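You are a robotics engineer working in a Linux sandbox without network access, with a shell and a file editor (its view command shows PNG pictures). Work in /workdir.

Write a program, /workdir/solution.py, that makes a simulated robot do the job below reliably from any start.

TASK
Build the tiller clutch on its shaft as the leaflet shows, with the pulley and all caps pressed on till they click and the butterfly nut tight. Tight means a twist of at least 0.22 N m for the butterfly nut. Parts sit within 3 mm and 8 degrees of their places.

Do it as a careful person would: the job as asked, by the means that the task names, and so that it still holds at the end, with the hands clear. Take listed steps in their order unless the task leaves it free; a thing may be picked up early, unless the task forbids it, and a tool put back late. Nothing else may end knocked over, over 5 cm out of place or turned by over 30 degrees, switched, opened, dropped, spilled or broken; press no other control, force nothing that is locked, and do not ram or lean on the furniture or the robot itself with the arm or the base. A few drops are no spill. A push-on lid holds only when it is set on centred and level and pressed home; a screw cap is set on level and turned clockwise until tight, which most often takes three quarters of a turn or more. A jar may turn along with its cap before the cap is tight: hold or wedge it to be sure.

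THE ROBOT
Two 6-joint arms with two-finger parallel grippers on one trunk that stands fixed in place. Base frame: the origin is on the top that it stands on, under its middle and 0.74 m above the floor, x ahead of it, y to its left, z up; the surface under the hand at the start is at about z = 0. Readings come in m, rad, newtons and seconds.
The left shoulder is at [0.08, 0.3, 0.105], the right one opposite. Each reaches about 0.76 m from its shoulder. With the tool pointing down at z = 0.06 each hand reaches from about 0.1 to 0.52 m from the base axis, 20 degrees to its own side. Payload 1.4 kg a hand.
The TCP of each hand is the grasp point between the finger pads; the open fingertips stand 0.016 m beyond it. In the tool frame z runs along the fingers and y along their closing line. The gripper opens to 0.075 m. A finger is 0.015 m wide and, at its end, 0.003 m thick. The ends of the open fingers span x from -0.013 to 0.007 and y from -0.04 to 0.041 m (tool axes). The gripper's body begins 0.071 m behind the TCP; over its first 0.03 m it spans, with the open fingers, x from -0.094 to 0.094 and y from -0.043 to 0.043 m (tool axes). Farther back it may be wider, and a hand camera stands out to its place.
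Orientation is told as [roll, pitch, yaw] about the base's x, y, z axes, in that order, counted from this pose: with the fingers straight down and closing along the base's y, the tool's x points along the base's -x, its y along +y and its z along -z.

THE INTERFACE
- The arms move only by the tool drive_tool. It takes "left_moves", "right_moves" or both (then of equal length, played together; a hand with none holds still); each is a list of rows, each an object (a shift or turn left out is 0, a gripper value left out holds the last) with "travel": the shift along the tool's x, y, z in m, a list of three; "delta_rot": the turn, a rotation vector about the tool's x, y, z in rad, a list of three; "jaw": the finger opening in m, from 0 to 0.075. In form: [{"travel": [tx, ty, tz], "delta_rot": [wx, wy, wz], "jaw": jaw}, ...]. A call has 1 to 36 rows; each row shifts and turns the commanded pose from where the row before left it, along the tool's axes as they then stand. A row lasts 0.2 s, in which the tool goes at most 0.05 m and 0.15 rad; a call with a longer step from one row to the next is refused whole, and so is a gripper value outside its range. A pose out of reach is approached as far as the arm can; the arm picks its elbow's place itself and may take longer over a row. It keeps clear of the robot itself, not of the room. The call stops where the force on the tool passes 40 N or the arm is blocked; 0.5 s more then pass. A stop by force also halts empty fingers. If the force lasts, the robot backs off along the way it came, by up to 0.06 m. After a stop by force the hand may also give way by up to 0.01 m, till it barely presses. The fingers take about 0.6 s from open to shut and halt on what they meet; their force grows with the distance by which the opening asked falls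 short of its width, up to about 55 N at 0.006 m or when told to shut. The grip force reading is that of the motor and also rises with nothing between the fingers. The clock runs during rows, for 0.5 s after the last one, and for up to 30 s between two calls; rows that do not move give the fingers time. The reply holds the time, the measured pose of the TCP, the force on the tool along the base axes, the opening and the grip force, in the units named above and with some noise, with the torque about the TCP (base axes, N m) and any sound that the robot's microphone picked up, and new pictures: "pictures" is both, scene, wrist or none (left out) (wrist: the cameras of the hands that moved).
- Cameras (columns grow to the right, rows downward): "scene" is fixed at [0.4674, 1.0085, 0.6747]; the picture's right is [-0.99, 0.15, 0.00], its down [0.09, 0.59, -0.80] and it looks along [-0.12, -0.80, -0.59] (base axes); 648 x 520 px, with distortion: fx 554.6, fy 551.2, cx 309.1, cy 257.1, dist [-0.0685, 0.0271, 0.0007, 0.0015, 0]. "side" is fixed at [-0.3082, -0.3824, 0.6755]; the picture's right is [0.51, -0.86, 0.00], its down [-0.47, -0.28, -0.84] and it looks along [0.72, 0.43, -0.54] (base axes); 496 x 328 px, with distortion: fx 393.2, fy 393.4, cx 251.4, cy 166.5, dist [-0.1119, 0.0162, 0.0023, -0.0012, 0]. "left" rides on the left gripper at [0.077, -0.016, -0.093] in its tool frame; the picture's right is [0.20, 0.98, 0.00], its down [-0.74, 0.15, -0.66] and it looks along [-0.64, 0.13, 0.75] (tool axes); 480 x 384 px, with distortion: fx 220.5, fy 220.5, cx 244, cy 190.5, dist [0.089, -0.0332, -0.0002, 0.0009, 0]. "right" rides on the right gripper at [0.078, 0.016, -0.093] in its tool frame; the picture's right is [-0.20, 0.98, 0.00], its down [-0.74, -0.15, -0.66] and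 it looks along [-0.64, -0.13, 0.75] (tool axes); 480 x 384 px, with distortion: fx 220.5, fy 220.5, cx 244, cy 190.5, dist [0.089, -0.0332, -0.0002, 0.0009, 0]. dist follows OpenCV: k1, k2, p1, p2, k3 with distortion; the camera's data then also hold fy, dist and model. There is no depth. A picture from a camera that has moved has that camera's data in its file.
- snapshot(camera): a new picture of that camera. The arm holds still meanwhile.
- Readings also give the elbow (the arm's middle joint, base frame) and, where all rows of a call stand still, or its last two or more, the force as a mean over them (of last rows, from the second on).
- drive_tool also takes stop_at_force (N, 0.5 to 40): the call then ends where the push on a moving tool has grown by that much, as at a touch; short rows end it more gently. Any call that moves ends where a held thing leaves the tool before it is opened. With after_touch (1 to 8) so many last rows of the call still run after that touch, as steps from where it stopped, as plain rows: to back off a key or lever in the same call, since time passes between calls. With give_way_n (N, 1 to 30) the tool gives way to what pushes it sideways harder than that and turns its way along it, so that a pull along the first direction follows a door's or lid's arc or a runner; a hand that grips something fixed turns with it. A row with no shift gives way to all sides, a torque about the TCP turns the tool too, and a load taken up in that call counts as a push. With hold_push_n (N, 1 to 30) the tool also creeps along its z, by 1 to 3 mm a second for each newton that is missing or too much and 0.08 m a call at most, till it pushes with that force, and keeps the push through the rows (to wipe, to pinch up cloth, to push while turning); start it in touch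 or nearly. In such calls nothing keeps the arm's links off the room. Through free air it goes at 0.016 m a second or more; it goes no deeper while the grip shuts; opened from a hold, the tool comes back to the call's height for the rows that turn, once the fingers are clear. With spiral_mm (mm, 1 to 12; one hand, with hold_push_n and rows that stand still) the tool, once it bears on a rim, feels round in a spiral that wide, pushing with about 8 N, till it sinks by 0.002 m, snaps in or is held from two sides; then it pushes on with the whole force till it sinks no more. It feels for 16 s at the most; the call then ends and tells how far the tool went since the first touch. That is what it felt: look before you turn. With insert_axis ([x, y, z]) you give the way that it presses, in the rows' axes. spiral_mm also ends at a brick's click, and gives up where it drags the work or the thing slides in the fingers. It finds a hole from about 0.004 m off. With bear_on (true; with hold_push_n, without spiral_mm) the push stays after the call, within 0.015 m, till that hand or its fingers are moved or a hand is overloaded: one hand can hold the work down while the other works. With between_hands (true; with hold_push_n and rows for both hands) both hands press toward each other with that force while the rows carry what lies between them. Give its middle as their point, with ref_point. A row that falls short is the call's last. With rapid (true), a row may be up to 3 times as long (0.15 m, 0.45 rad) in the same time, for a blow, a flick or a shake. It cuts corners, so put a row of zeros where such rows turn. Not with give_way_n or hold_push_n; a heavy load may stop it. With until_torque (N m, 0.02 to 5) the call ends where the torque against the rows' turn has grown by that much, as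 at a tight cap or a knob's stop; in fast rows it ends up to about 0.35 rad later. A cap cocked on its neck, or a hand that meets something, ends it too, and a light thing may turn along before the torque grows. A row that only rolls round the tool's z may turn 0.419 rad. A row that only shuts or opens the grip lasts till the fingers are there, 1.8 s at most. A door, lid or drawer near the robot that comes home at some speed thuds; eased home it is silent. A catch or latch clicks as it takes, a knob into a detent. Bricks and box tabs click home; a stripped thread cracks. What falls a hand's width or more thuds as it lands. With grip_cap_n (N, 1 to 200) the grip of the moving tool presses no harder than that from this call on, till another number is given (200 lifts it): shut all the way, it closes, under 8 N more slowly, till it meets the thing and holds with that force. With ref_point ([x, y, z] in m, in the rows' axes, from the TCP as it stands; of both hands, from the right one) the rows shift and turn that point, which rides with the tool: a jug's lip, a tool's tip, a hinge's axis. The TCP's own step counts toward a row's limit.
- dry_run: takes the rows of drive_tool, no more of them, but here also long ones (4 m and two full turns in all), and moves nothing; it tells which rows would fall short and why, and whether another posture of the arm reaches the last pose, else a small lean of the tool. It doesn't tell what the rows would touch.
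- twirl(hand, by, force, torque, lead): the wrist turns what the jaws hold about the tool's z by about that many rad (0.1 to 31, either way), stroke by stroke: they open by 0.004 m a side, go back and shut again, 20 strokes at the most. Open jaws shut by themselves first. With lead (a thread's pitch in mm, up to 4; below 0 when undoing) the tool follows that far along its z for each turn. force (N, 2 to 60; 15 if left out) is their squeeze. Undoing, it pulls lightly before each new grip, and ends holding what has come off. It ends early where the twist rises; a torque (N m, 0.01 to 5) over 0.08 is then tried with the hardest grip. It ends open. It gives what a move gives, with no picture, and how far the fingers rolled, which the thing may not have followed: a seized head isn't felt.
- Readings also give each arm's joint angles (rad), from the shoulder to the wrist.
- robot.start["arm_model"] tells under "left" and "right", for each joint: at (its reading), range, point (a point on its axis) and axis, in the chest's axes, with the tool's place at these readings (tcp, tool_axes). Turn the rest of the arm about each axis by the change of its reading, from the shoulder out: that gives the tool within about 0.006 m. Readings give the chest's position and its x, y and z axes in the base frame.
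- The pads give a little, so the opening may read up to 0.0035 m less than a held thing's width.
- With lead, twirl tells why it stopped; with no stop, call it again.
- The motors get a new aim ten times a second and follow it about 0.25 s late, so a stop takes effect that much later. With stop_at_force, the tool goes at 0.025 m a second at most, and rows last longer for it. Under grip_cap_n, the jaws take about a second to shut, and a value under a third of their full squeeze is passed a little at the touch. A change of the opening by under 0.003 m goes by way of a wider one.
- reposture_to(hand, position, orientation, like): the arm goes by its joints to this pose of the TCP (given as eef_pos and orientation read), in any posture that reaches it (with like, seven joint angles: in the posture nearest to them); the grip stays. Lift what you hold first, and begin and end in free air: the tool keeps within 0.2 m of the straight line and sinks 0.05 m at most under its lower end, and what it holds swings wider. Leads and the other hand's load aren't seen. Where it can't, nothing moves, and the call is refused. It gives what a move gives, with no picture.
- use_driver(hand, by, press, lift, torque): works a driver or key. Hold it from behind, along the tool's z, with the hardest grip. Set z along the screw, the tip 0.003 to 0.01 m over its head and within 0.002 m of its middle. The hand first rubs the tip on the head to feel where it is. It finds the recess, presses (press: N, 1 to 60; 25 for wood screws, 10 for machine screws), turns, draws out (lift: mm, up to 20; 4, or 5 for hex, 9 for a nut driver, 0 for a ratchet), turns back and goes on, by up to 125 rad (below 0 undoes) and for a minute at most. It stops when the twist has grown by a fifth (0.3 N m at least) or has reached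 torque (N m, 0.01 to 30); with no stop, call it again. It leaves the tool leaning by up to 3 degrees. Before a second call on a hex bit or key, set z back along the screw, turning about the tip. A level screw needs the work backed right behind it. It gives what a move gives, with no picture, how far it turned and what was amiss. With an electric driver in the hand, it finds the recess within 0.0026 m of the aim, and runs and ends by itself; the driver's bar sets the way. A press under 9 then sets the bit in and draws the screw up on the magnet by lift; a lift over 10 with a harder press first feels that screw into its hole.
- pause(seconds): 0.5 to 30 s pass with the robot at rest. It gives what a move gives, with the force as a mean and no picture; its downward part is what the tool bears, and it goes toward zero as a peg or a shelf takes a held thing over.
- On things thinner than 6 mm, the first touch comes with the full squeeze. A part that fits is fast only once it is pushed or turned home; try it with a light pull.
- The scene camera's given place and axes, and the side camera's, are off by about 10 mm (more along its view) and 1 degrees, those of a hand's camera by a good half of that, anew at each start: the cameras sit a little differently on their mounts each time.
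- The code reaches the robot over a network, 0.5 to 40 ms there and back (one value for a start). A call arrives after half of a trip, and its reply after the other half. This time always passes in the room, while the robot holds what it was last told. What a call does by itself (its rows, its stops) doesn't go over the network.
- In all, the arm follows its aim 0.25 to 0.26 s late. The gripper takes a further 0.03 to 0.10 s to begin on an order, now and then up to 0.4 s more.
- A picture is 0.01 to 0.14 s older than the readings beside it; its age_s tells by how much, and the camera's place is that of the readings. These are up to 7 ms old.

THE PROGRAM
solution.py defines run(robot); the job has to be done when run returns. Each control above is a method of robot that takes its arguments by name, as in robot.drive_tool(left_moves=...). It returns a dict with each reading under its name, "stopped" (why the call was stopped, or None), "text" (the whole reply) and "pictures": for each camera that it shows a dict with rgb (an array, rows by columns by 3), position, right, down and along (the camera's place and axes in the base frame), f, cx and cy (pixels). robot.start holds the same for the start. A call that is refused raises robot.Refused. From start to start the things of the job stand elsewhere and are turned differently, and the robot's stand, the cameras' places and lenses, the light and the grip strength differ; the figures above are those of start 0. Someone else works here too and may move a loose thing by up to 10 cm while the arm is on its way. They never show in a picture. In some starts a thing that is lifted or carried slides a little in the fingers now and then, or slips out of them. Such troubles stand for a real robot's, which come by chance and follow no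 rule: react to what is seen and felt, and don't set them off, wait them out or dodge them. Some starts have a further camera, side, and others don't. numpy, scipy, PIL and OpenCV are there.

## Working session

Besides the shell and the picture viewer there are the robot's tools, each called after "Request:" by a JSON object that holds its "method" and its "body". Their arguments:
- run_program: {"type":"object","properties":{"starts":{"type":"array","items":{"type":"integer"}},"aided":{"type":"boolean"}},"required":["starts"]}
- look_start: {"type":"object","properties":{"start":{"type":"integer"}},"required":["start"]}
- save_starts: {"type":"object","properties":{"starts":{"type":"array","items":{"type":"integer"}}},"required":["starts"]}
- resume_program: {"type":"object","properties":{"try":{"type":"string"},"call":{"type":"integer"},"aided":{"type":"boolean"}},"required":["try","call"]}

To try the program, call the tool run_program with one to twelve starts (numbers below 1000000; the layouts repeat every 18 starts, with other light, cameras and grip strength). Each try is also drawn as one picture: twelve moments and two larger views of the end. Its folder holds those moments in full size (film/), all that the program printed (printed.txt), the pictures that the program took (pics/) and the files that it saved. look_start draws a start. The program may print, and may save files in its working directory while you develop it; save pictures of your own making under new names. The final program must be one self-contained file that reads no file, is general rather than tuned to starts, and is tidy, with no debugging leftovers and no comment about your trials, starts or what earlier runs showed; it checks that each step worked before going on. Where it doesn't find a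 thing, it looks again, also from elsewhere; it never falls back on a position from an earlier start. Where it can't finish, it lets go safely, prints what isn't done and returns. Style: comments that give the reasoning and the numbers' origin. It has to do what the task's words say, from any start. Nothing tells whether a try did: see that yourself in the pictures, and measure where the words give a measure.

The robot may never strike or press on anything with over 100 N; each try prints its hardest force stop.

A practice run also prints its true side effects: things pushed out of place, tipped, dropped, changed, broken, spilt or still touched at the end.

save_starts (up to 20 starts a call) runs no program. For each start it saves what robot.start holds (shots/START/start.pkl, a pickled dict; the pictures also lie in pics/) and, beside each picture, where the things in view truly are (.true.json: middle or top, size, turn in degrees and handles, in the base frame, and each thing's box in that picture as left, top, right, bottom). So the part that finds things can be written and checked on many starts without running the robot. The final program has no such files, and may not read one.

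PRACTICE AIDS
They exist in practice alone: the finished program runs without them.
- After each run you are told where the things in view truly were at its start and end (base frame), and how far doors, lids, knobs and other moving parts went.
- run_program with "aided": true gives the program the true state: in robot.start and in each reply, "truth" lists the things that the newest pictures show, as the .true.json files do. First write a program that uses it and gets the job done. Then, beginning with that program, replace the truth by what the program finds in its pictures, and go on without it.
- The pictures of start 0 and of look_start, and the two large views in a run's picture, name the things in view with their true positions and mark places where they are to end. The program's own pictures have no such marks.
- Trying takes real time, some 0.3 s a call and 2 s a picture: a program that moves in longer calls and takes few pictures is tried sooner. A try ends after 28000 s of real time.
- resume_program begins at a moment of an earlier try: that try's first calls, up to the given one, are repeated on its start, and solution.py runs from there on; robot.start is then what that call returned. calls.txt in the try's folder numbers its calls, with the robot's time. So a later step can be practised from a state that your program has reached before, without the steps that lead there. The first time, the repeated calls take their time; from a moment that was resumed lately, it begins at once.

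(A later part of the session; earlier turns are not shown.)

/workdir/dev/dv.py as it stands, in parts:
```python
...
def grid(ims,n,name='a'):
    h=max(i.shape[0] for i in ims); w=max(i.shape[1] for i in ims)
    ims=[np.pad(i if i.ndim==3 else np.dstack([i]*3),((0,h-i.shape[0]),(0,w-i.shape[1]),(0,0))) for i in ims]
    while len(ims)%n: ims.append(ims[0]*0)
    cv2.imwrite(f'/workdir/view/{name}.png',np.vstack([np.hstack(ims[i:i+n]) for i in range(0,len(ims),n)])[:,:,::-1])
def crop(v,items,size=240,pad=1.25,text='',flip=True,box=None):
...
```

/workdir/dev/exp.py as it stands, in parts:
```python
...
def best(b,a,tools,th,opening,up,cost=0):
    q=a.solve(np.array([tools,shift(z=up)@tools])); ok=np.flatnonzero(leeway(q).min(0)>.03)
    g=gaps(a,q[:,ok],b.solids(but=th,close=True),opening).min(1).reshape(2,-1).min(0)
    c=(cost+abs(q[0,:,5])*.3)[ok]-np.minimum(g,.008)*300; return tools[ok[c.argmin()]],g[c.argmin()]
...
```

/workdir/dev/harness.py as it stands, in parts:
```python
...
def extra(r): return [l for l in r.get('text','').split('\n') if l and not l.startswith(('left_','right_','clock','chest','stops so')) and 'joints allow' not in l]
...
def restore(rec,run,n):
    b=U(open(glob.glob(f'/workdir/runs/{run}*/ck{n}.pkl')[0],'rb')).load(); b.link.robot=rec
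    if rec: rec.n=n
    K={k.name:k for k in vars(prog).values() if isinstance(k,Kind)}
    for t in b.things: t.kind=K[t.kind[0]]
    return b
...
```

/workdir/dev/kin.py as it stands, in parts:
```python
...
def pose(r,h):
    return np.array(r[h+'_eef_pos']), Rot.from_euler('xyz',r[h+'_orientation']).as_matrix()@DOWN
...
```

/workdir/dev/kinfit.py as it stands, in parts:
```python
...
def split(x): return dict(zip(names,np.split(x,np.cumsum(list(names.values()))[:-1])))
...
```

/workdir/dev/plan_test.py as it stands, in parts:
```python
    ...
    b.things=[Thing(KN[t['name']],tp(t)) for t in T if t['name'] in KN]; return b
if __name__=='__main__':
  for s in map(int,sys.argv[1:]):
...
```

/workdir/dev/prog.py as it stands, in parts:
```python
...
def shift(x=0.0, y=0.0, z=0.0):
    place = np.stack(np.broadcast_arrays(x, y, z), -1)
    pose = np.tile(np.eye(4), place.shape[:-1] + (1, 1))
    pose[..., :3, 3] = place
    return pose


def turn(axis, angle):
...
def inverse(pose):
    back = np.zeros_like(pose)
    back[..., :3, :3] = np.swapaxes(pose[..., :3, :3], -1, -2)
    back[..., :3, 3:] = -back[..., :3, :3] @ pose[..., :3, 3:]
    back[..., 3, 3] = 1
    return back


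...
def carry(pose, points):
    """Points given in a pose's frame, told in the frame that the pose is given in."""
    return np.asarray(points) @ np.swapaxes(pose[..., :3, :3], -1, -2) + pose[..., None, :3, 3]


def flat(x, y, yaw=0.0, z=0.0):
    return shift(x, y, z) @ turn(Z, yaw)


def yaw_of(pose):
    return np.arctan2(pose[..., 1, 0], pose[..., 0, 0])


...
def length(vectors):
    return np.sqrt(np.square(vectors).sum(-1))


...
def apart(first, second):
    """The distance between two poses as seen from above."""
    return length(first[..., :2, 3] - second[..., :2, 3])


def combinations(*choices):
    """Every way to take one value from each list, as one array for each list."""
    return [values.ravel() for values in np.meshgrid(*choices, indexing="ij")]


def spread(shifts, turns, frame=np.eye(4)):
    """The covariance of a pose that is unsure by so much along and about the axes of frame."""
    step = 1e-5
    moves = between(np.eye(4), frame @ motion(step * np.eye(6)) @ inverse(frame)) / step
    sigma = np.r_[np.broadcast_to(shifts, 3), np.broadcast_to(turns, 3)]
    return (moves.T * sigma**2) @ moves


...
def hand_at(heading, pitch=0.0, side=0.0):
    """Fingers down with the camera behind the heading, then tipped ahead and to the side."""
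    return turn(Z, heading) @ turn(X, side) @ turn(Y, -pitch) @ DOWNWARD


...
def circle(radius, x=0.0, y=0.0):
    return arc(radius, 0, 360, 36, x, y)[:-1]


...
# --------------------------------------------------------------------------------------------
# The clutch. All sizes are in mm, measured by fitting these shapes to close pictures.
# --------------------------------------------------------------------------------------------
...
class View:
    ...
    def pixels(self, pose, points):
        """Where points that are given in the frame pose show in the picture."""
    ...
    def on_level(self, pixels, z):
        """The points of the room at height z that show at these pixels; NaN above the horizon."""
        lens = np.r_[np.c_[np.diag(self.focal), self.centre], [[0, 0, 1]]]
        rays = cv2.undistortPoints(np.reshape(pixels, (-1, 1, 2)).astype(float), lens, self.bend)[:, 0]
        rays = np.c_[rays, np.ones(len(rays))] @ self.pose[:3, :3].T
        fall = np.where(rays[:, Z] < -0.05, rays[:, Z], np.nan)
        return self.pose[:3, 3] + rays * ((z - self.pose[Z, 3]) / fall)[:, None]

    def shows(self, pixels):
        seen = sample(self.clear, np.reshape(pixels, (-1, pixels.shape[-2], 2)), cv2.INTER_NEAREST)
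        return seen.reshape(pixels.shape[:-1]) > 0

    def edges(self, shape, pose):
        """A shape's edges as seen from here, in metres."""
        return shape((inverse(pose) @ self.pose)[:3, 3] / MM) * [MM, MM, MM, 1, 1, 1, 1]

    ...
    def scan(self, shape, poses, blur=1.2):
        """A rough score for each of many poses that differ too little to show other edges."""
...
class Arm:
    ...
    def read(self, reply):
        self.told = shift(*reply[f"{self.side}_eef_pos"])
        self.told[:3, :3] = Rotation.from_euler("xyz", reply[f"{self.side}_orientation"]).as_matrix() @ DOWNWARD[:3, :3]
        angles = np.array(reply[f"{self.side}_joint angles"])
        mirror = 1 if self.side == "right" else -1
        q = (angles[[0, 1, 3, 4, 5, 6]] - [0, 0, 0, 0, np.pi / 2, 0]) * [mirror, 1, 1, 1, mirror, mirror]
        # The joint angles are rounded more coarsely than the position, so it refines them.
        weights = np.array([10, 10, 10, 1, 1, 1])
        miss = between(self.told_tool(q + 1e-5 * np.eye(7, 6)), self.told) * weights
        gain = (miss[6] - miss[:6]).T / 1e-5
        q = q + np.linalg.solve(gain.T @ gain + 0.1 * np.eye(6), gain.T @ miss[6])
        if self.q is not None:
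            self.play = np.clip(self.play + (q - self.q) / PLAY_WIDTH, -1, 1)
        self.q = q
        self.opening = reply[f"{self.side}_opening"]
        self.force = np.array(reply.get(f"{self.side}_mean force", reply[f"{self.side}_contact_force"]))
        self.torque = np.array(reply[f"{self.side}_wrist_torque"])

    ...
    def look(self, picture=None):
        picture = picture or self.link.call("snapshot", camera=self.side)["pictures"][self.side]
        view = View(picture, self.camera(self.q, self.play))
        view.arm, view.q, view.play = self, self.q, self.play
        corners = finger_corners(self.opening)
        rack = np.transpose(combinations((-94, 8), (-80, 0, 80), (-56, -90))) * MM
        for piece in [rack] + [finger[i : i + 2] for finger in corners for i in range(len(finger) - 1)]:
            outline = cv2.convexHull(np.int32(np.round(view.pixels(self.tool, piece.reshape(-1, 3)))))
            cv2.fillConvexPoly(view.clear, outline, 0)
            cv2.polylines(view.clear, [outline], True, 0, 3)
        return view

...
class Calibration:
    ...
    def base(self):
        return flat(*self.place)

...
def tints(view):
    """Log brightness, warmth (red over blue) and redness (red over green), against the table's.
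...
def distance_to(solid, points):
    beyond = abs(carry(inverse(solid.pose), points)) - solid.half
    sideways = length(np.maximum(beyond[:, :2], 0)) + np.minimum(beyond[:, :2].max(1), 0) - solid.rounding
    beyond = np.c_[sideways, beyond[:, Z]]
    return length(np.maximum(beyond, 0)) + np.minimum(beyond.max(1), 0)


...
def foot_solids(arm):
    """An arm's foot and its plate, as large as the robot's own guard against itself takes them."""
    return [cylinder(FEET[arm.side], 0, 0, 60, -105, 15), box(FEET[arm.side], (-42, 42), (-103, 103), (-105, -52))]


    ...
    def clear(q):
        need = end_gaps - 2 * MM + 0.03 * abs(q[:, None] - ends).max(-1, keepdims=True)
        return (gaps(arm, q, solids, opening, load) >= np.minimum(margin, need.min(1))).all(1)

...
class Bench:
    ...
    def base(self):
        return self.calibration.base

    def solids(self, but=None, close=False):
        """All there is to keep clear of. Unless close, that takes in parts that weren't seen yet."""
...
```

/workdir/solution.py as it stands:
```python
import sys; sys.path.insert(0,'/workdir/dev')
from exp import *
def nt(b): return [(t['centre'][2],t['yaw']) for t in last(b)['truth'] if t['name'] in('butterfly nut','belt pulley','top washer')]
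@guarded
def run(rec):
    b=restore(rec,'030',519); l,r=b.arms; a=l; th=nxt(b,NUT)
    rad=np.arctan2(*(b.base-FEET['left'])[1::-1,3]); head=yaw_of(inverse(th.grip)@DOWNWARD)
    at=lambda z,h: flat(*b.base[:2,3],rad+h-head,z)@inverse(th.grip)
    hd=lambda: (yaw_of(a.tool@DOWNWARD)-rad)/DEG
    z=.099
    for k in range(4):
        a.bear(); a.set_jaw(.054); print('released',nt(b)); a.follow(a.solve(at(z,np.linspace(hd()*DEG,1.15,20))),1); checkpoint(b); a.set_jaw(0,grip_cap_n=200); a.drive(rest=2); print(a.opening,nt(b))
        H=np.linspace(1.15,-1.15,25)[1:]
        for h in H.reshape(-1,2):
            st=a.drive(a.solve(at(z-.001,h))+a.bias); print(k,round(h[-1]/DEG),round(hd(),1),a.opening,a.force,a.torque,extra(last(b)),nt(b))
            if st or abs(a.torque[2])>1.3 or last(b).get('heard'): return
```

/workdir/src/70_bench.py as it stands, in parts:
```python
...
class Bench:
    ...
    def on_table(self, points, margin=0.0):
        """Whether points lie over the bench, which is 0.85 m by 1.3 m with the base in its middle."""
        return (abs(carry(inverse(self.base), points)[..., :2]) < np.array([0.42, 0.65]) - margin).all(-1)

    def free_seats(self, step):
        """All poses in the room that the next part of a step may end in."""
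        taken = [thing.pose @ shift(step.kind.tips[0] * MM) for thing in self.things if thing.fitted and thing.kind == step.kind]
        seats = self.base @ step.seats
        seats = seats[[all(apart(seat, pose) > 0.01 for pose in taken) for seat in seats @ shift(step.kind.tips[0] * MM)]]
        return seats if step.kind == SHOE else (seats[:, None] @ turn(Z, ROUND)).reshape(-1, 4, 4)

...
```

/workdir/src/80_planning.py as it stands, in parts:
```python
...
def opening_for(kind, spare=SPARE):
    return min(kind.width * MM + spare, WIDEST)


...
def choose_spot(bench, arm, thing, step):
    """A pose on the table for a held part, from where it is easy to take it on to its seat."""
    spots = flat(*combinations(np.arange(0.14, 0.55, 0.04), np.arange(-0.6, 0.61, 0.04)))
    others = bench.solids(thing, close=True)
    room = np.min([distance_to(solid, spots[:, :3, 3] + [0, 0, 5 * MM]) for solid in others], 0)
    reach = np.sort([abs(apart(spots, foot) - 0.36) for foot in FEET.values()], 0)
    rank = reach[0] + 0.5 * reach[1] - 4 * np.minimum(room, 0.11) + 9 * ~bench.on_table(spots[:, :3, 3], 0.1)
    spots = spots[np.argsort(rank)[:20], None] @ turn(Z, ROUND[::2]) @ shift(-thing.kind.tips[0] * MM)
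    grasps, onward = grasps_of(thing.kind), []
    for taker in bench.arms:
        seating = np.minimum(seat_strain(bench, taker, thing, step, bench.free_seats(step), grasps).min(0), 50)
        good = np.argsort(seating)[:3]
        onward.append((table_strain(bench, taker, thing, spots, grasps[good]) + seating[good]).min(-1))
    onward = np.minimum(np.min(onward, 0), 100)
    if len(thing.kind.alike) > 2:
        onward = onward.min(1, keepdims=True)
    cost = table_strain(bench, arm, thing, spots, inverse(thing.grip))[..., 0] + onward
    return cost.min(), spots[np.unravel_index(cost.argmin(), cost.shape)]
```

Request:
{"method": "resume_program", "body": {"try": "030_start29", "call": 519, "aided": true}}

```text
start 29: the program ran to its end; ended at 909 s after 27 calls; force stops 0; side effects: clutch nut is still touched; picture: runs/031_start29/film.png
truly, at the start (base frame, m): clutch shoe middle [0.196, 0.214, 0.007], turned -21.0 degrees; clutch shoe middle [0.432, 0.045, 0.007], turned 177.0 degrees; clutch shoe middle [0.232, 0.436, 0.007], turned -96.0 degrees; thrust washer middle [0.398, 0.227, 0.023], turned -104.0 degrees; bearing sleeve middle [0.422, -0.181, 0.014], turned 136.0 degrees; clutch drum middle [0.309, -0.168, 0.025], turned -88.0 degrees; top washer middle [0.385, 0.173, 0.023], turned -104.0 degrees; pin cap middle [0.251, 0.325, 0.005], turned 177.0 degrees; pin cap middle [0.332, 0.314, 0.005], turned 143.0 degrees; pin cap middle [0.181, 0.136, 0.005], turned 150.0 degrees; belt pulley middle [0.424, -0.274, 0.009], turned -19.0 degrees; butterfly nut middle [0.211, -0.202, 0.011], turned 60.0 degrees; thread cap middle [0.219, -0.065, 0.007], turned 87.0 degrees; washer peg board middle [0.391, 0.2, 0.014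], turned -104.0 degrees; clutch leaflet middle [0.594, 0.173, 0.133], turned -94.0 degrees
truly, at the end (base frame, m): clutch drum middle [0.305, 0.051, 0.071], turned -68.0 degrees; top washer middle [0.305, 0.051, 0.098], turned -110.0 degrees; belt pulley middle [0.305, 0.051, 0.081], turned 23.0 degrees; butterfly nut middle [0.305, 0.05, 0.11], turned -91.0 degrees; thread cap middle [0.219, -0.065, 0.007], turned 87.0 degrees; washer peg board middle [0.389, 0.201, 0.014], turned -104.0 degrees; clutch leaflet middle [0.594, 0.173, 0.133], turned -94.0 degrees
released [(0.098, -92.0), (0.081, 29.0), (0.11, -11.0)]
== ck 522 
0.0168 [(0.098, -92.0), (0.081, 29.0), (0.11, -5.0)]
0 55 56.3 0.0168 [-0.4 -1.9  0.8] [-0.11  0.02  0.15] [] [(0.098, -92.0), (0.081, 29.0), (0.11, -15.0)]
0 44 45.8 0.0167 [-0.6 -1.1 -0.2] [-0.03 -0.16  0.14] [] [(0.098, -93.0), (0.081, 29.0), (0.11, -25.0)]
0 33 34.8 0.0167 [-1.3 -0.3  0.5] [0.14 0.02 0.28] [] [(0.098, -94.0), (0.081, 28.0), (0.11, -35.0)]
0 22 24.0 0.0167 [ 1.1 -3.2 -0.5] [ 0.11 -0.03  0.29] [] [(0.098, -96.0), (0.081, 28.0), (0.11, -45.0)]
0 11 12.6 0.0164 [ 1.3 -3.2  0.7] [0.17 0.   0.18] [] [(0.098, -97.0), (0.081, 27.0), (0.11, -48.0)]
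0 0 2.6 0.0164 [ 0.4 -1.2  0.6] [0.09 0.04 0.38] [] [(0.098, -98.0), (0.081, 27.0), (0.11, -55.0)]
0 -11 -7.9 0.0165 [-1.5 -0.6  0.3] [0.1  0.   0.36] [] [(0.098, -99.0), (0.081, 27.0), (0.11, -64.0)]
0 -22 -18.5 0.0166 [-2.9 -0.7 -0.2] [ 0.02 -0.05  0.47] [] [(0.098, -100.0), (0.081, 26.0), (0.11, -70.0)]
0 -33 -30.5 0.0168 [-0.8 -0.7  1.4] [ 0.04 -0.02  0.26] [] [(0.098, -102.0), (0.081, 26.0), (0.11, -71.0)]
0 -44 -42.1 0.0164 [-1.9 -0.2  0. ] [ 0.02 -0.09  0.21] [] [(0.098, -102.0), (0.081, 26.0), (0.11, -72.0)]
0 -55 -51.7 0.0166 [-0.7  0.1  0.3] [0.06 0.06 0.38] [] [(0.098, -103.0), (0.081, 25.0), (0.11, -73.0)]
0 -66 -62.9 0.0168 [-1.4 -1.4 -0.3] [ 0.05 -0.03  0.41] [] [(0.098, -104.0), (0.081, 25.0), (0.11, -77.0)]
released [(0.098, -104.0), (0.081, 25.0), (0.11, -77.0)]
== ck 539 
0.0382 [(0.098, -104.0), (0.081, 25.0), (0.11, -77.0)]
1 55 58.8 0.0382 [-1.  -1.2  0.7] [ 0.02 -0.05  0.61] [] [(0.098, -106.0), (0.081, 24.0), (0.11, -83.0)]
1 44 48.7 0.0384 [-0.4 -1.9  1.9] [ 0.03 -0.07  0.65] [] [(0.098, -107.0), (0.081, 24.0), (0.11, -89.0)]
1 33 38.2 0.0385 [ 0.2 -0.8  0.1] [-0.08  0.01  0.66] [] [(0.098, -109.0), (0.081, 23.0), (0.11, -91.0)]
1 22 26.7 0.0382 [-0.2 -5.1  1.2] [ 0.5  -0.07  0.68] [] [(0.098, -110.0), (0.081, 23.0), (0.11, -97.0)]
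1 11 12.1 0.025 [-0.8  0.3 -0.3] [ 0.12 -0.1  -0.32] ['stopped in row 2 (left hand): the held thing left the tool; the commanded pose is now the measured one'] [(0.098, -110.0), (0.081, 23.0), (0.11, -91.0)]
{'drive_tool': (27, 54)} cpu 1
```

```bash
cd /workdir && cat runs/026_start36/solution.py; cat > dev/ds.py <<'EOF'
from plan_test import *
CK={36:66,37:60,38:56,40:57,42:56,44:57,46:60,50:58,51:57,52:58}
def dataset(s,run=26,ck=None):
    """yields views with both arms set to the state of that moment, using the final calibration"""
    b=restore(None,f'{run:03d}_start{s}',ck or CK[s]); L=log(run,s); T={}
    for r in L:
        for t in r.get('truth',[]): T[t['name'],tuple(t['centre'])]=t
    def gen():
        for a in b.arms: a.q=None; a.play=np.zeros(6)
        for r in L:
            for a in b.arms:
                if a.side+'_eef_pos' in r: a.read(r)
            if r['name']=='snapshot' and r['args']['camera'] in FEET:
                a=[a for a in b.arms if a.side==r['args']['camera']][0]; v=a.look(r['pictures'][a.side]); v.n=r['n']; v.truth=r.get('truth',[]); yield v
    return b,gen(),list(T.values())
if __name__=='__main__':
    ims=[]
    for s,ks in ((36,(3,12)),(42,(5,20)),(51,(9,18))):
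        b,V,T=dataset(s); V=list(V); print(s,len(V),len(T))
        for k in ks:
            v=V[k]; t=tints(v); m=np.uint8(t[...,1]>.1); im=v.rgb.copy(); cv2.drawContours(im,cv2.findContours(m,cv2.RETR_LIST,cv2.CHAIN_APPROX_NONE)[0],-1,(255,0,255),1); ims.append(im[::-1,::-1])
    grid(ims,3)
    for n in (16,17,18,19,20):
        for r in log(n):
            if r.get('heard'): print(n,r['name'],repr(r['heard']),extra(r))
EOF
python3 dev/ds.py
```

```text
import sys; sys.path.insert(0,'/workdir/dev')
from harness import *
@guarded
def run(rec):
    b=Bench(rec); b.get_bearings(); checkpoint(b); V=[]
    T={(t['name'],tuple(t['centre'])) for r in rec.log for t in r.get('truth',[]) if 'leaflet' not in t['name'] and not t['name'].endswith('washer')}
    T=[np.array(t[1]) for t in T]; b.random.shuffle(T)
    for a in b.arms:
        for c in T[:9]:
            if (c[1]>0)!=(a.side=='left'): continue
            q=b.viewpoints(a,c,.17,.35,.02)
            if not len(q): print('no view',c); continue
            try: b.travel(a,q[length(q-a.q).argmin()]); a.look()
            except Setback as e: print(e)
        b.park(a)
    checkpoint(b)
36 28 15
42 25 15
51 25 15
17 drive_tool 'snap' ['heard: snap']
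17 drive_tool 'pop' ['heard: pop']
17 drive_tool 'snap' ['heard: snap', 'stopped in row 1 (left hand): the force on the tool passed its limit at 40 N (the readings are from after the stop); the commanded pose is now the measured one']
18 drive_tool 'snap' ['heard: snap']
19 drive_tool 'snap' ['heard: snap']
```

View /workdir/view/a.png

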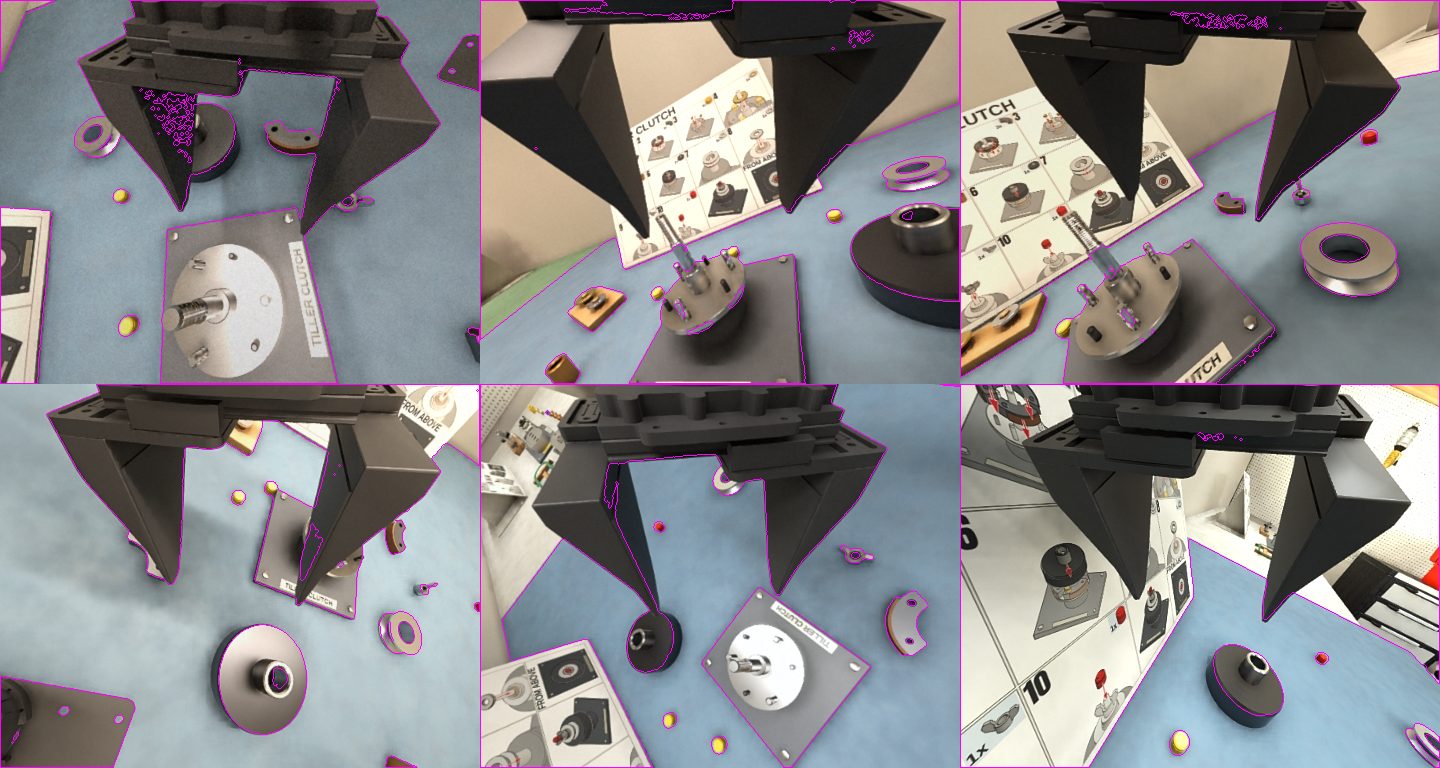

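```bash
cd /workdir && cat > dev/t11.py <<'EOF'
from ds import *
R={}; IM={}
for s in CK:
    b,V,T=dataset(s); M=b.base@inverse(B[s%18])
    for v in V:
        t=tints(v)
        for th in T:
            if th['name'] not in KN: continue
            k=KN[th['name']]; p=M@tp(th); d=length((p-v.pose)[:3,3]); e=v.edges(k.shape,p); at=v.pixels(p,e[:,:3])
            if d>.5 or v.shows(at).mean()<.95: continue
            ray=np.linspace(v.pose[:3,3],(p@shift(.03*(k==SHOE)))[:3,3],40)
            if min(distance_to(so,ray).min() for so in b.solids(close=True))<k.width*MM/2: continue
            G=p@flat(*combinations(*[np.arange(-8,8.1,1)*MM]*2))
            f=v.fit(k.shape,p,spread([.01,.01,.001],[.002,.002,.1 if len(k.alike)<3 else 0]),(3,2,2),G[v.scan(k.shape,G).argmax()])
            m=np.zeros(v.clear.shape,np.uint8); cv2.fillConvexPoly(m,cv2.convexHull(np.int32(np.round(v.pixels(f.pose,v.edges(k.shape,f.pose)[:,:3])))),1); m2=(m>0)&(t[...,1]>.1)
            if m2.sum()<5: continue
            R.setdefault(k.name,[]).append([d,f.score,*np.median(t[m2],0),m2.sum()/m.sum(),apart(p,f.pose)*1000]); IM.setdefault(k.name,[]).append((f.score,crop(v,[(k.shape,f.pose)],120,1.5,f'{s} {d:.2f} {f.score:.2f}')))
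for n,r in R.items():
    r=np.array(r); print(n,len(r),' | '.join(f'{l} '+' '.join(f'{x:.2f}' for x in np.percentile(r[:,i],[0,5,50,95,100])) for i,l in enumerate('d score bright warm red fill err'.split()) if i))
grid([sorted(v,key=lambda x:x[0])[i][1] for v in IM.values() for i in (0,1,2,4,len(v)//2,-1)],12)
EOF
python3 dev/t11.py
```

```text
pin cap 192 score 0.03 0.07 0.40 0.91 0.94 | bright -0.43 -0.22 0.10 0.37 0.53 | warm 0.15 0.41 0.88 1.54 1.93 | red 0.09 0.11 0.21 0.36 0.40 | fill 0.14 0.34 0.76 1.00 1.00 | err 2.22 5.02 11.19 16.98 19.62
bearing sleeve 64 score 0.04 0.07 0.36 0.84 0.86 | bright -1.32 -0.90 -0.52 -0.24 -0.06 | warm 0.26 0.52 0.90 1.08 1.10 | red 0.15 0.26 0.41 0.47 0.47 | fill 0.15 0.23 0.88 1.00 1.00 | err 3.44 5.58 12.32 17.46 25.77
butterfly nut 68 score 0.04 0.05 0.29 0.70 0.73 | bright -0.39 -0.34 -0.11 0.18 0.35 | warm 0.11 0.14 0.22 0.31 0.37 | red 0.08 0.08 0.12 0.16 0.18 | fill 0.02 0.07 0.37 0.76 0.86 | err 1.94 3.30 8.18 13.44 15.40
shoe 85 score 0.07 0.10 0.30 0.80 0.84 | bright -0.54 -0.47 -0.19 0.27 0.36 | warm 0.13 0.21 0.29 0.47 0.55 | red 0.09 0.13 0.17 0.27 0.33 | fill 0.05 0.25 0.63 0.84 0.92 | err 2.20 3.23 8.91 13.90 15.89
top washer 82 score 0.10 0.17 0.36 0.75 0.80 | bright -0.82 -0.17 0.09 0.29 0.35 | warm 0.19 0.35 0.72 0.99 1.09 | red 0.12 0.17 0.33 0.42 0.45 | fill 0.28 0.81 1.00 1.00 1.00 | err 1.86 4.36 9.26 13.79 15.48
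thrust washer 61 score 0.08 0.17 0.39 0.76 0.82 | bright -0.15 -0.14 0.05 0.28 0.36 | warm 0.48 0.65 0.93 1.13 1.15 | red 0.14 0.23 0.34 0.40 0.43 | fill 0.67 0.79 1.00 1.00 1.00 | err 2.42 4.75 9.83 15.45 18.73
pulley 38 score 0.05 0.08 0.71 0.82 0.85 | bright -0.04 -0.02 0.16 0.31 0.38 | warm 0.13 0.13 0.29 0.37 0.38 | red 0.08 0.10 0.15 0.19 0.20 | fill 0.15 0.30 0.76 0.85 0.86 | err 1.57 4.58 10.92 18.30 20.45
peg board 30 score 0.10 0.14 0.56 0.85 0.92 | bright -0.15 -0.06 0.09 0.23 0.25 | warm 0.60 0.63 0.84 0.90 0.98 | red 0.23 0.24 0.35 0.39 0.42 | fill 0.49 0.59 0.94 1.00 1.00 | err 4.52 7.51 12.38 15.82 23.82
drum 44 score 0.07 0.08 0.38 0.85 0.87 | bright -1.00 -0.95 -0.75 -0.27 -0.21 | warm 0.24 0.30 0.36 0.41 0.43 | red 0.15 0.17 0.20 0.22 0.24 | fill 0.34 0.38 0.59 0.76 0.86 | err 1.00 5.36 10.92 21.05 24.64
thread cap 50 score 0.02 0.17 0.69 0.93 0.94 | bright -0.70 -0.60 -0.35 -0.13 -0.12 | warm 0.62 0.70 1.21 1.76 1.90 | red 0.57 0.64 1.04 1.45 1.48 | fill 0.28 0.45 1.00 1.00 1.00 | err 3.41 3.79 12.31 20.72 27.24
```

View /workdir/view/a.png

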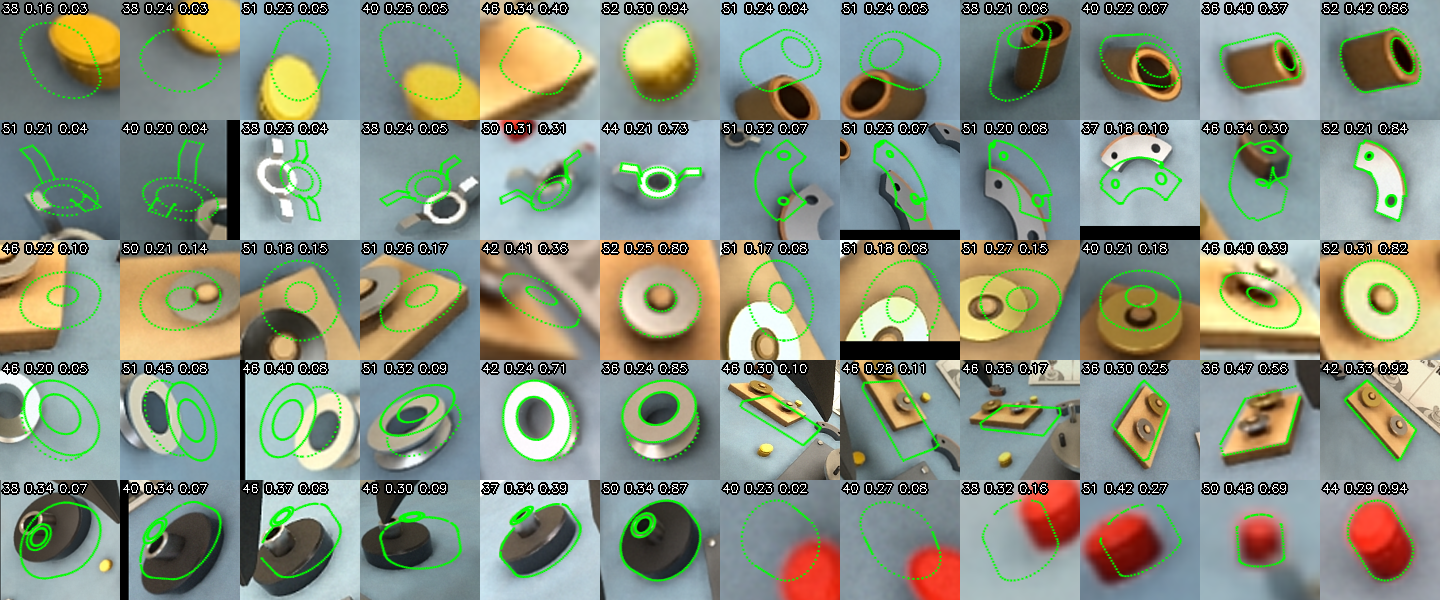

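```bash
cd /workdir && cat > src/27_kinds.py <<'EOF'
ROUND = np.arange(0, 360, 10) * DEG
GREY, YELLOW, RED = range(3)


class Kind:
    """A kind of part, with sizes in mm in its own frame.

    posts: cylinders (x, y, radius, low, high) that enclose it. width: across the grip. tips: how
    high up the fingertips go. alike: the turns that leave it the same. x: where its middle lies.
    """

    def __init__(self, name, shape, hue, posts, width, tips, alike=ROUND, x=0.0):
        self.name, self.shape, self.hue, self.posts = name, shape, hue, posts
        self.width, self.tips, self.alike = width * MM, tips * MM, np.array(alike)
        self.middle = shift(x * MM, 0, max(post[-1] for post in posts) * MM / 2)


# Fingers across a shoe's width would foul the shaft, so it is held from end to end.
SHOE = Kind("shoe", shoe_shape, GREY, [(x, y, 11, 0, 13) for x, y in arc(33, -36, 36, 4)], 64.8, 5, [0], 25.3)
PIN_CAP = Kind("pin cap", pin_cap_shape, YELLOW, [(0, 0, 7, 0, 10)], 14, 2.5)
THRUST_WASHER = Kind("thrust washer", thrust_washer_shape, YELLOW, [(0, 0, 17, 0, 3)], 34, -2.5)
SLEEVE = Kind("bearing sleeve", sleeve_shape, YELLOW, [(0, 0, 10, 0, 28)], 20, 13)
DRUM = Kind("drum", drum_shape, GREY, [(0, 0, 48.5, 0, 26), (0, 0, 15, 26, 50)], 30, 32)
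PULLEY = Kind("pulley", pulley_shape, GREY, [(0, 0, 28, 0, 18)], 56, 1)
TOP_WASHER = Kind("top washer", top_washer_shape, GREY, [(0, 0, 14, 0, 3)], 28, -2.5)
NUT_POSTS = [(0, 0, 9, 0, 12)] + [(x, 0, 3, 3, 22) for x in (-17, -12, 12, 17)]
NUT = Kind("butterfly nut", nut_shape, GREY, NUT_POSTS, 18, 3, [0, np.pi])
THREAD_CAP = Kind("thread cap", thread_cap_shape, RED, [(0, 0, 7.5, 0, 14)], 15, 3.5)
# The washers wait on the shoulders of a board's two pegs.
PEGS = shift(np.array([-28, 28]) * MM, 0, 21 * MM)
BOARD_POSTS = [(x, y, 16, 0, 10) for x in (-42, -21, 0, 21, 42) for y in (-15, 15)] + [(x, 0, 7, 0, 27) for x in (-28, 28)]
BOARD = Kind("peg board", board_shape, YELLOW, BOARD_POSTS, 56, 0, [0, np.pi])
KINDS = [SHOE, PIN_CAP, THRUST_WASHER, SLEEVE, DRUM, PULLEY, TOP_WASHER, NUT, THREAD_CAP, BOARD]


class Thing:
    """A part: its pose in the room, and in the tool's frame (grip) while it is held.

    merit tells how good the best picture of it was.
    """

    def __init__(self, kind, pose, merit=0.0):
        self.kind, self.pose, self.merit = kind, pose, merit
        self.grip = None
        self.fitted = False

    @property
    def middle(self):
        return self.pose @ self.kind.middle

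    def load(self):
        rims = [np.c_[circle(radius, x, y)[::3], np.full(12, low)] for x, y, radius, low, _ in self.kind.posts]
        return carry(self.grip, np.concatenate(rims) * MM)


FINGERTIPS = shift(z=0.016)


def grasps_of(kind, pitches=np.arange(-0.6, 0.96, 0.1)):
    """Tool poses in a part's frame. A tipped finger's corner dips, so it is held that much higher."""
    heading, pitch = combinations((0, np.pi) if kind is SHOE else 0, pitches)
    tips = shift(kind.middle[X, 3], 0, kind.tips + FINGER_FRONT * MM * abs(np.sin(pitch)))
    return tips @ hand_at(heading, pitch) @ inverse(FINGERTIPS)
EOF
cat > src/55_spotting.py <<'EOF'
# A part's own shape scores 0.55 to 0.95 in a clear picture, a wrong one mostly under 0.4.
GOOD_FIT = 0.45
# Farther from a hand's camera than this, a pin cap is under 8 pixels wide.
SIGHT = 0.4


def refit(view, kind, guess, reach):
    """Fits a resting part that may lie up to reach (m) from the guess."""
    step = 1.2 * length((guess - view.pose)[:3, 3]) / view.focal[0]
    steps = np.arange(-(reach // step), reach / step) * step
    poses = shift(*combinations(steps, steps)) @ guess
    upright = inverse(guess) @ shift(*(guess @ kind.middle)[:3, 3])
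    doubt = spread([0.02, 0.02, 0], [0, 0, 0.15], upright)
    return view.fit(kind.shape, guess, doubt, (3, 2, 2), poses[view.scan(kind.shape, poses).argmax()])


def blobs(view, tint):
    """The outline and hue of each patch that isn't table, and of each coloured patch among them."""
    bright, warm, red = np.moveaxis(tint, 2, 0)
    for mask in ((warm > 0.1) | (bright < -1.0), warm > 0.6):
        mask = cv2.morphologyEx(mask * view.clear, cv2.MORPH_CLOSE, np.ones((3, 3)))
        count, labels, sizes, _ = cv2.connectedComponentsWithStats(mask)
        for label in range(1, count):
            if 15 < sizes[label, cv2.CC_STAT_AREA] < mask.size / 5:
                patch = labels == label
                hue = RED if np.median(red[patch]) > 0.6 else YELLOW if np.median(warm[patch]) > 0.55 else GREY
                yield cv2.convexHull(np.float32(np.argwhere(patch)[:, ::-1]))[:, 0], hue


def recognise(view, outline, hue):
    """The kind and the fit that explain a patch best, or None."""
    centre = (outline.min(0) + outline.max(0)) / 2
    guesses = []
    for kind in (kind for kind in KINDS if kind.hue == hue):
        for rest in turn(Z, np.arange(0, 2 * np.pi / len(kind.alike), 15 * DEG)):
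            middle = (rest @ kind.middle)[:3, 3]
            pose = shift(*(view.on_level(centre, middle[Z])[0] - middle)) @ rest
            own = cv2.convexHull(np.float32(view.pixels(pose, view.edges(kind.shape, pose)[:, :3])))[:, 0]
            shared = cv2.intersectConvexConvex(own, outline)[0]
            guesses.append((shared / (cv2.contourArea(own) + cv2.contourArea(outline) - shared), kind, pose))
    guesses.sort(key=lambda guess: -guess[0])
    fits = [(kind, refit(view, kind, pose, 3 * MM + kind.width / 6)) for overlap, kind, pose in guesses[:6] if overlap > 0.35]
    return max(fits, key=lambda pair: pair[1].score, default=None)


def washers_on(view, board):
    """The kind and fit of the washer that suits each peg best."""
    for peg in board @ PEGS:
        fits = [(kind, refit(view, kind, peg, 5 * MM)) for kind in (THRUST_WASHER, TOP_WASHER)]
        yield max(fits, key=lambda pair: pair[1].score)
EOF
sed -i 's/thing.pose @ shift(step.kind.tips\[0\] \* MM) for/thing.middle for/; s/seats @ shift(step.kind.tips\[0\] \* MM)/seats @ step.kind.middle/' src/70_bench.py
sed -i 's/kind.width \* MM + spare/kind.width + spare/; s/shift(-thing.kind.tips\[0\] \* MM)/shift(-thing.kind.middle[X, 3])/' src/80_planning.py
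python3 - <<'EOF'
import re
s=open('/workdir/dev/harness.py').read()
s=s.replace("t.kind=K[t.kind[0]]","t.kind=K[t.kind[0] if len(t.kind) else t.kind.name]")
open('/workdir/dev/harness.py','w').write(s)
EOF
cat > dev/t12.py <<'EOF'
from ds import *
R={}; IM={}; bad=[]; t0=time.time(); nv=0
for s in CK:
    b,V,T=dataset(s); TT=[Thing(KN[t['name']],tp(t)) for t in T if t['name'] in KN]; found=set()
    for v in V:
        t=tints(v); nv+=1
        for o,hue in blobs(v,t):
            p=v.on_level(o.mean(0),.01)[0]; d=length(p-v.pose[:3,3])
            if not d<SIGHT or not b.on_table([p])[0]: continue
            ray=np.linspace(v.pose[:3,3],p,80)
            if min(distance_to(so,ray).min() for so in b.solids(close=True)+foot_solids(b.arms[0])+foot_solids(b.arms[1]))<0: continue
            r=recognise(v,o,hue)
            if r is None: continue
            for k,f in [r]+(list(washers_on(v,r[1].pose)) if r[0] is BOARD and r[1].score>.45 else []):
                me=Thing(k,f.pose); near=min([x for x in TT if (x.kind is BOARD)==(k is BOARD)],key=lambda x:apart(x.middle,me.middle)); dy=(yaw_of(near.pose)-yaw_of(f.pose)+np.pi/len(k.alike))%(2*np.pi/len(k.alike))-np.pi/len(k.alike)
                ok=near.kind is k and apart(near.middle,me.middle)<.03 and abs(dy)<.25; vis=f.count/len(v.edges(k.shape,f.pose))
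                im=crop(v,[(k.shape,f.pose)],120,1.5,f'{s} {k.name[:4]} {f.score:.2f} {vis:.1f}')
                if ok: R.setdefault(k.name,[]).append(f.score*vis); IM.setdefault(k.name,[]).append((f.score*vis,im))
                else: bad.append((f.score*vis,im))
                if ok and f.score*vis>.45: found.add(near)
    print(s,'missing',[(x.kind.name,x.pose[:2,3]) for x in TT if x not in found])
print((time.time()-t0)/nv)
for n,r in R.items(): print(n,len(r),np.percentile(r,[0,5,25,50,95]))
bad.sort(key=lambda x:-x[0]); print(np.array([x[0] for x in bad[:24]]))
grid([x[1] for x in bad[:24]]+[sorted(v,key=lambda x:x[0])[i][1] for v in IM.values() for i in (0,2,5)],12)
EOF
python3 dev/t12.py
```

```text
36 missing [('thread cap', array([ 0.17, -0.08]))]
37 missing [('bearing sleeve', array([0.74, 0.02]))]
38 missing []
40 missing []
42 missing [('pin cap', array([0.2 , 0.39]))]
44 missing []
46 missing [('drum', array([ 0.34, -0.37]))]
50 missing [('pin cap', array([0.03, 0.06]))]
51 missing [('pin cap', array([ 0.13, -0.03]))]
52 missing [('drum', array([ 0.62, -0.39]))]
0.2740968563213423
shoe 140 [0.23 0.35 0.6  0.73 0.82]
pin cap 437 [0.36 0.49 0.79 0.86 0.93]
pulley 48 [0.52 0.61 0.7  0.74 0.85]
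bearing sleeve 145 [0.2  0.42 0.63 0.72 0.85]
peg board 135 [0.1  0.2  0.43 0.56 0.87]
top washer 115 [0.23 0.4  0.6  0.67 0.79]
butterfly nut 60 [0.2  0.52 0.62 0.67 0.77]
thrust washer 108 [0.1  0.3  0.53 0.63 0.8 ]
drum 41 [0.07 0.07 0.12 0.26 0.74]
thread cap 67 [0.36 0.59 0.83 0.89 0.96]
[0.83 0.77 0.75 0.6  0.58 0.55 0.52 0.51 0.51 0.51 0.5  0.49 0.48 0.48 0.48 0.47 0.47 0.47 0.47 0.46 0.45 0.45 0.44 0.44]
```

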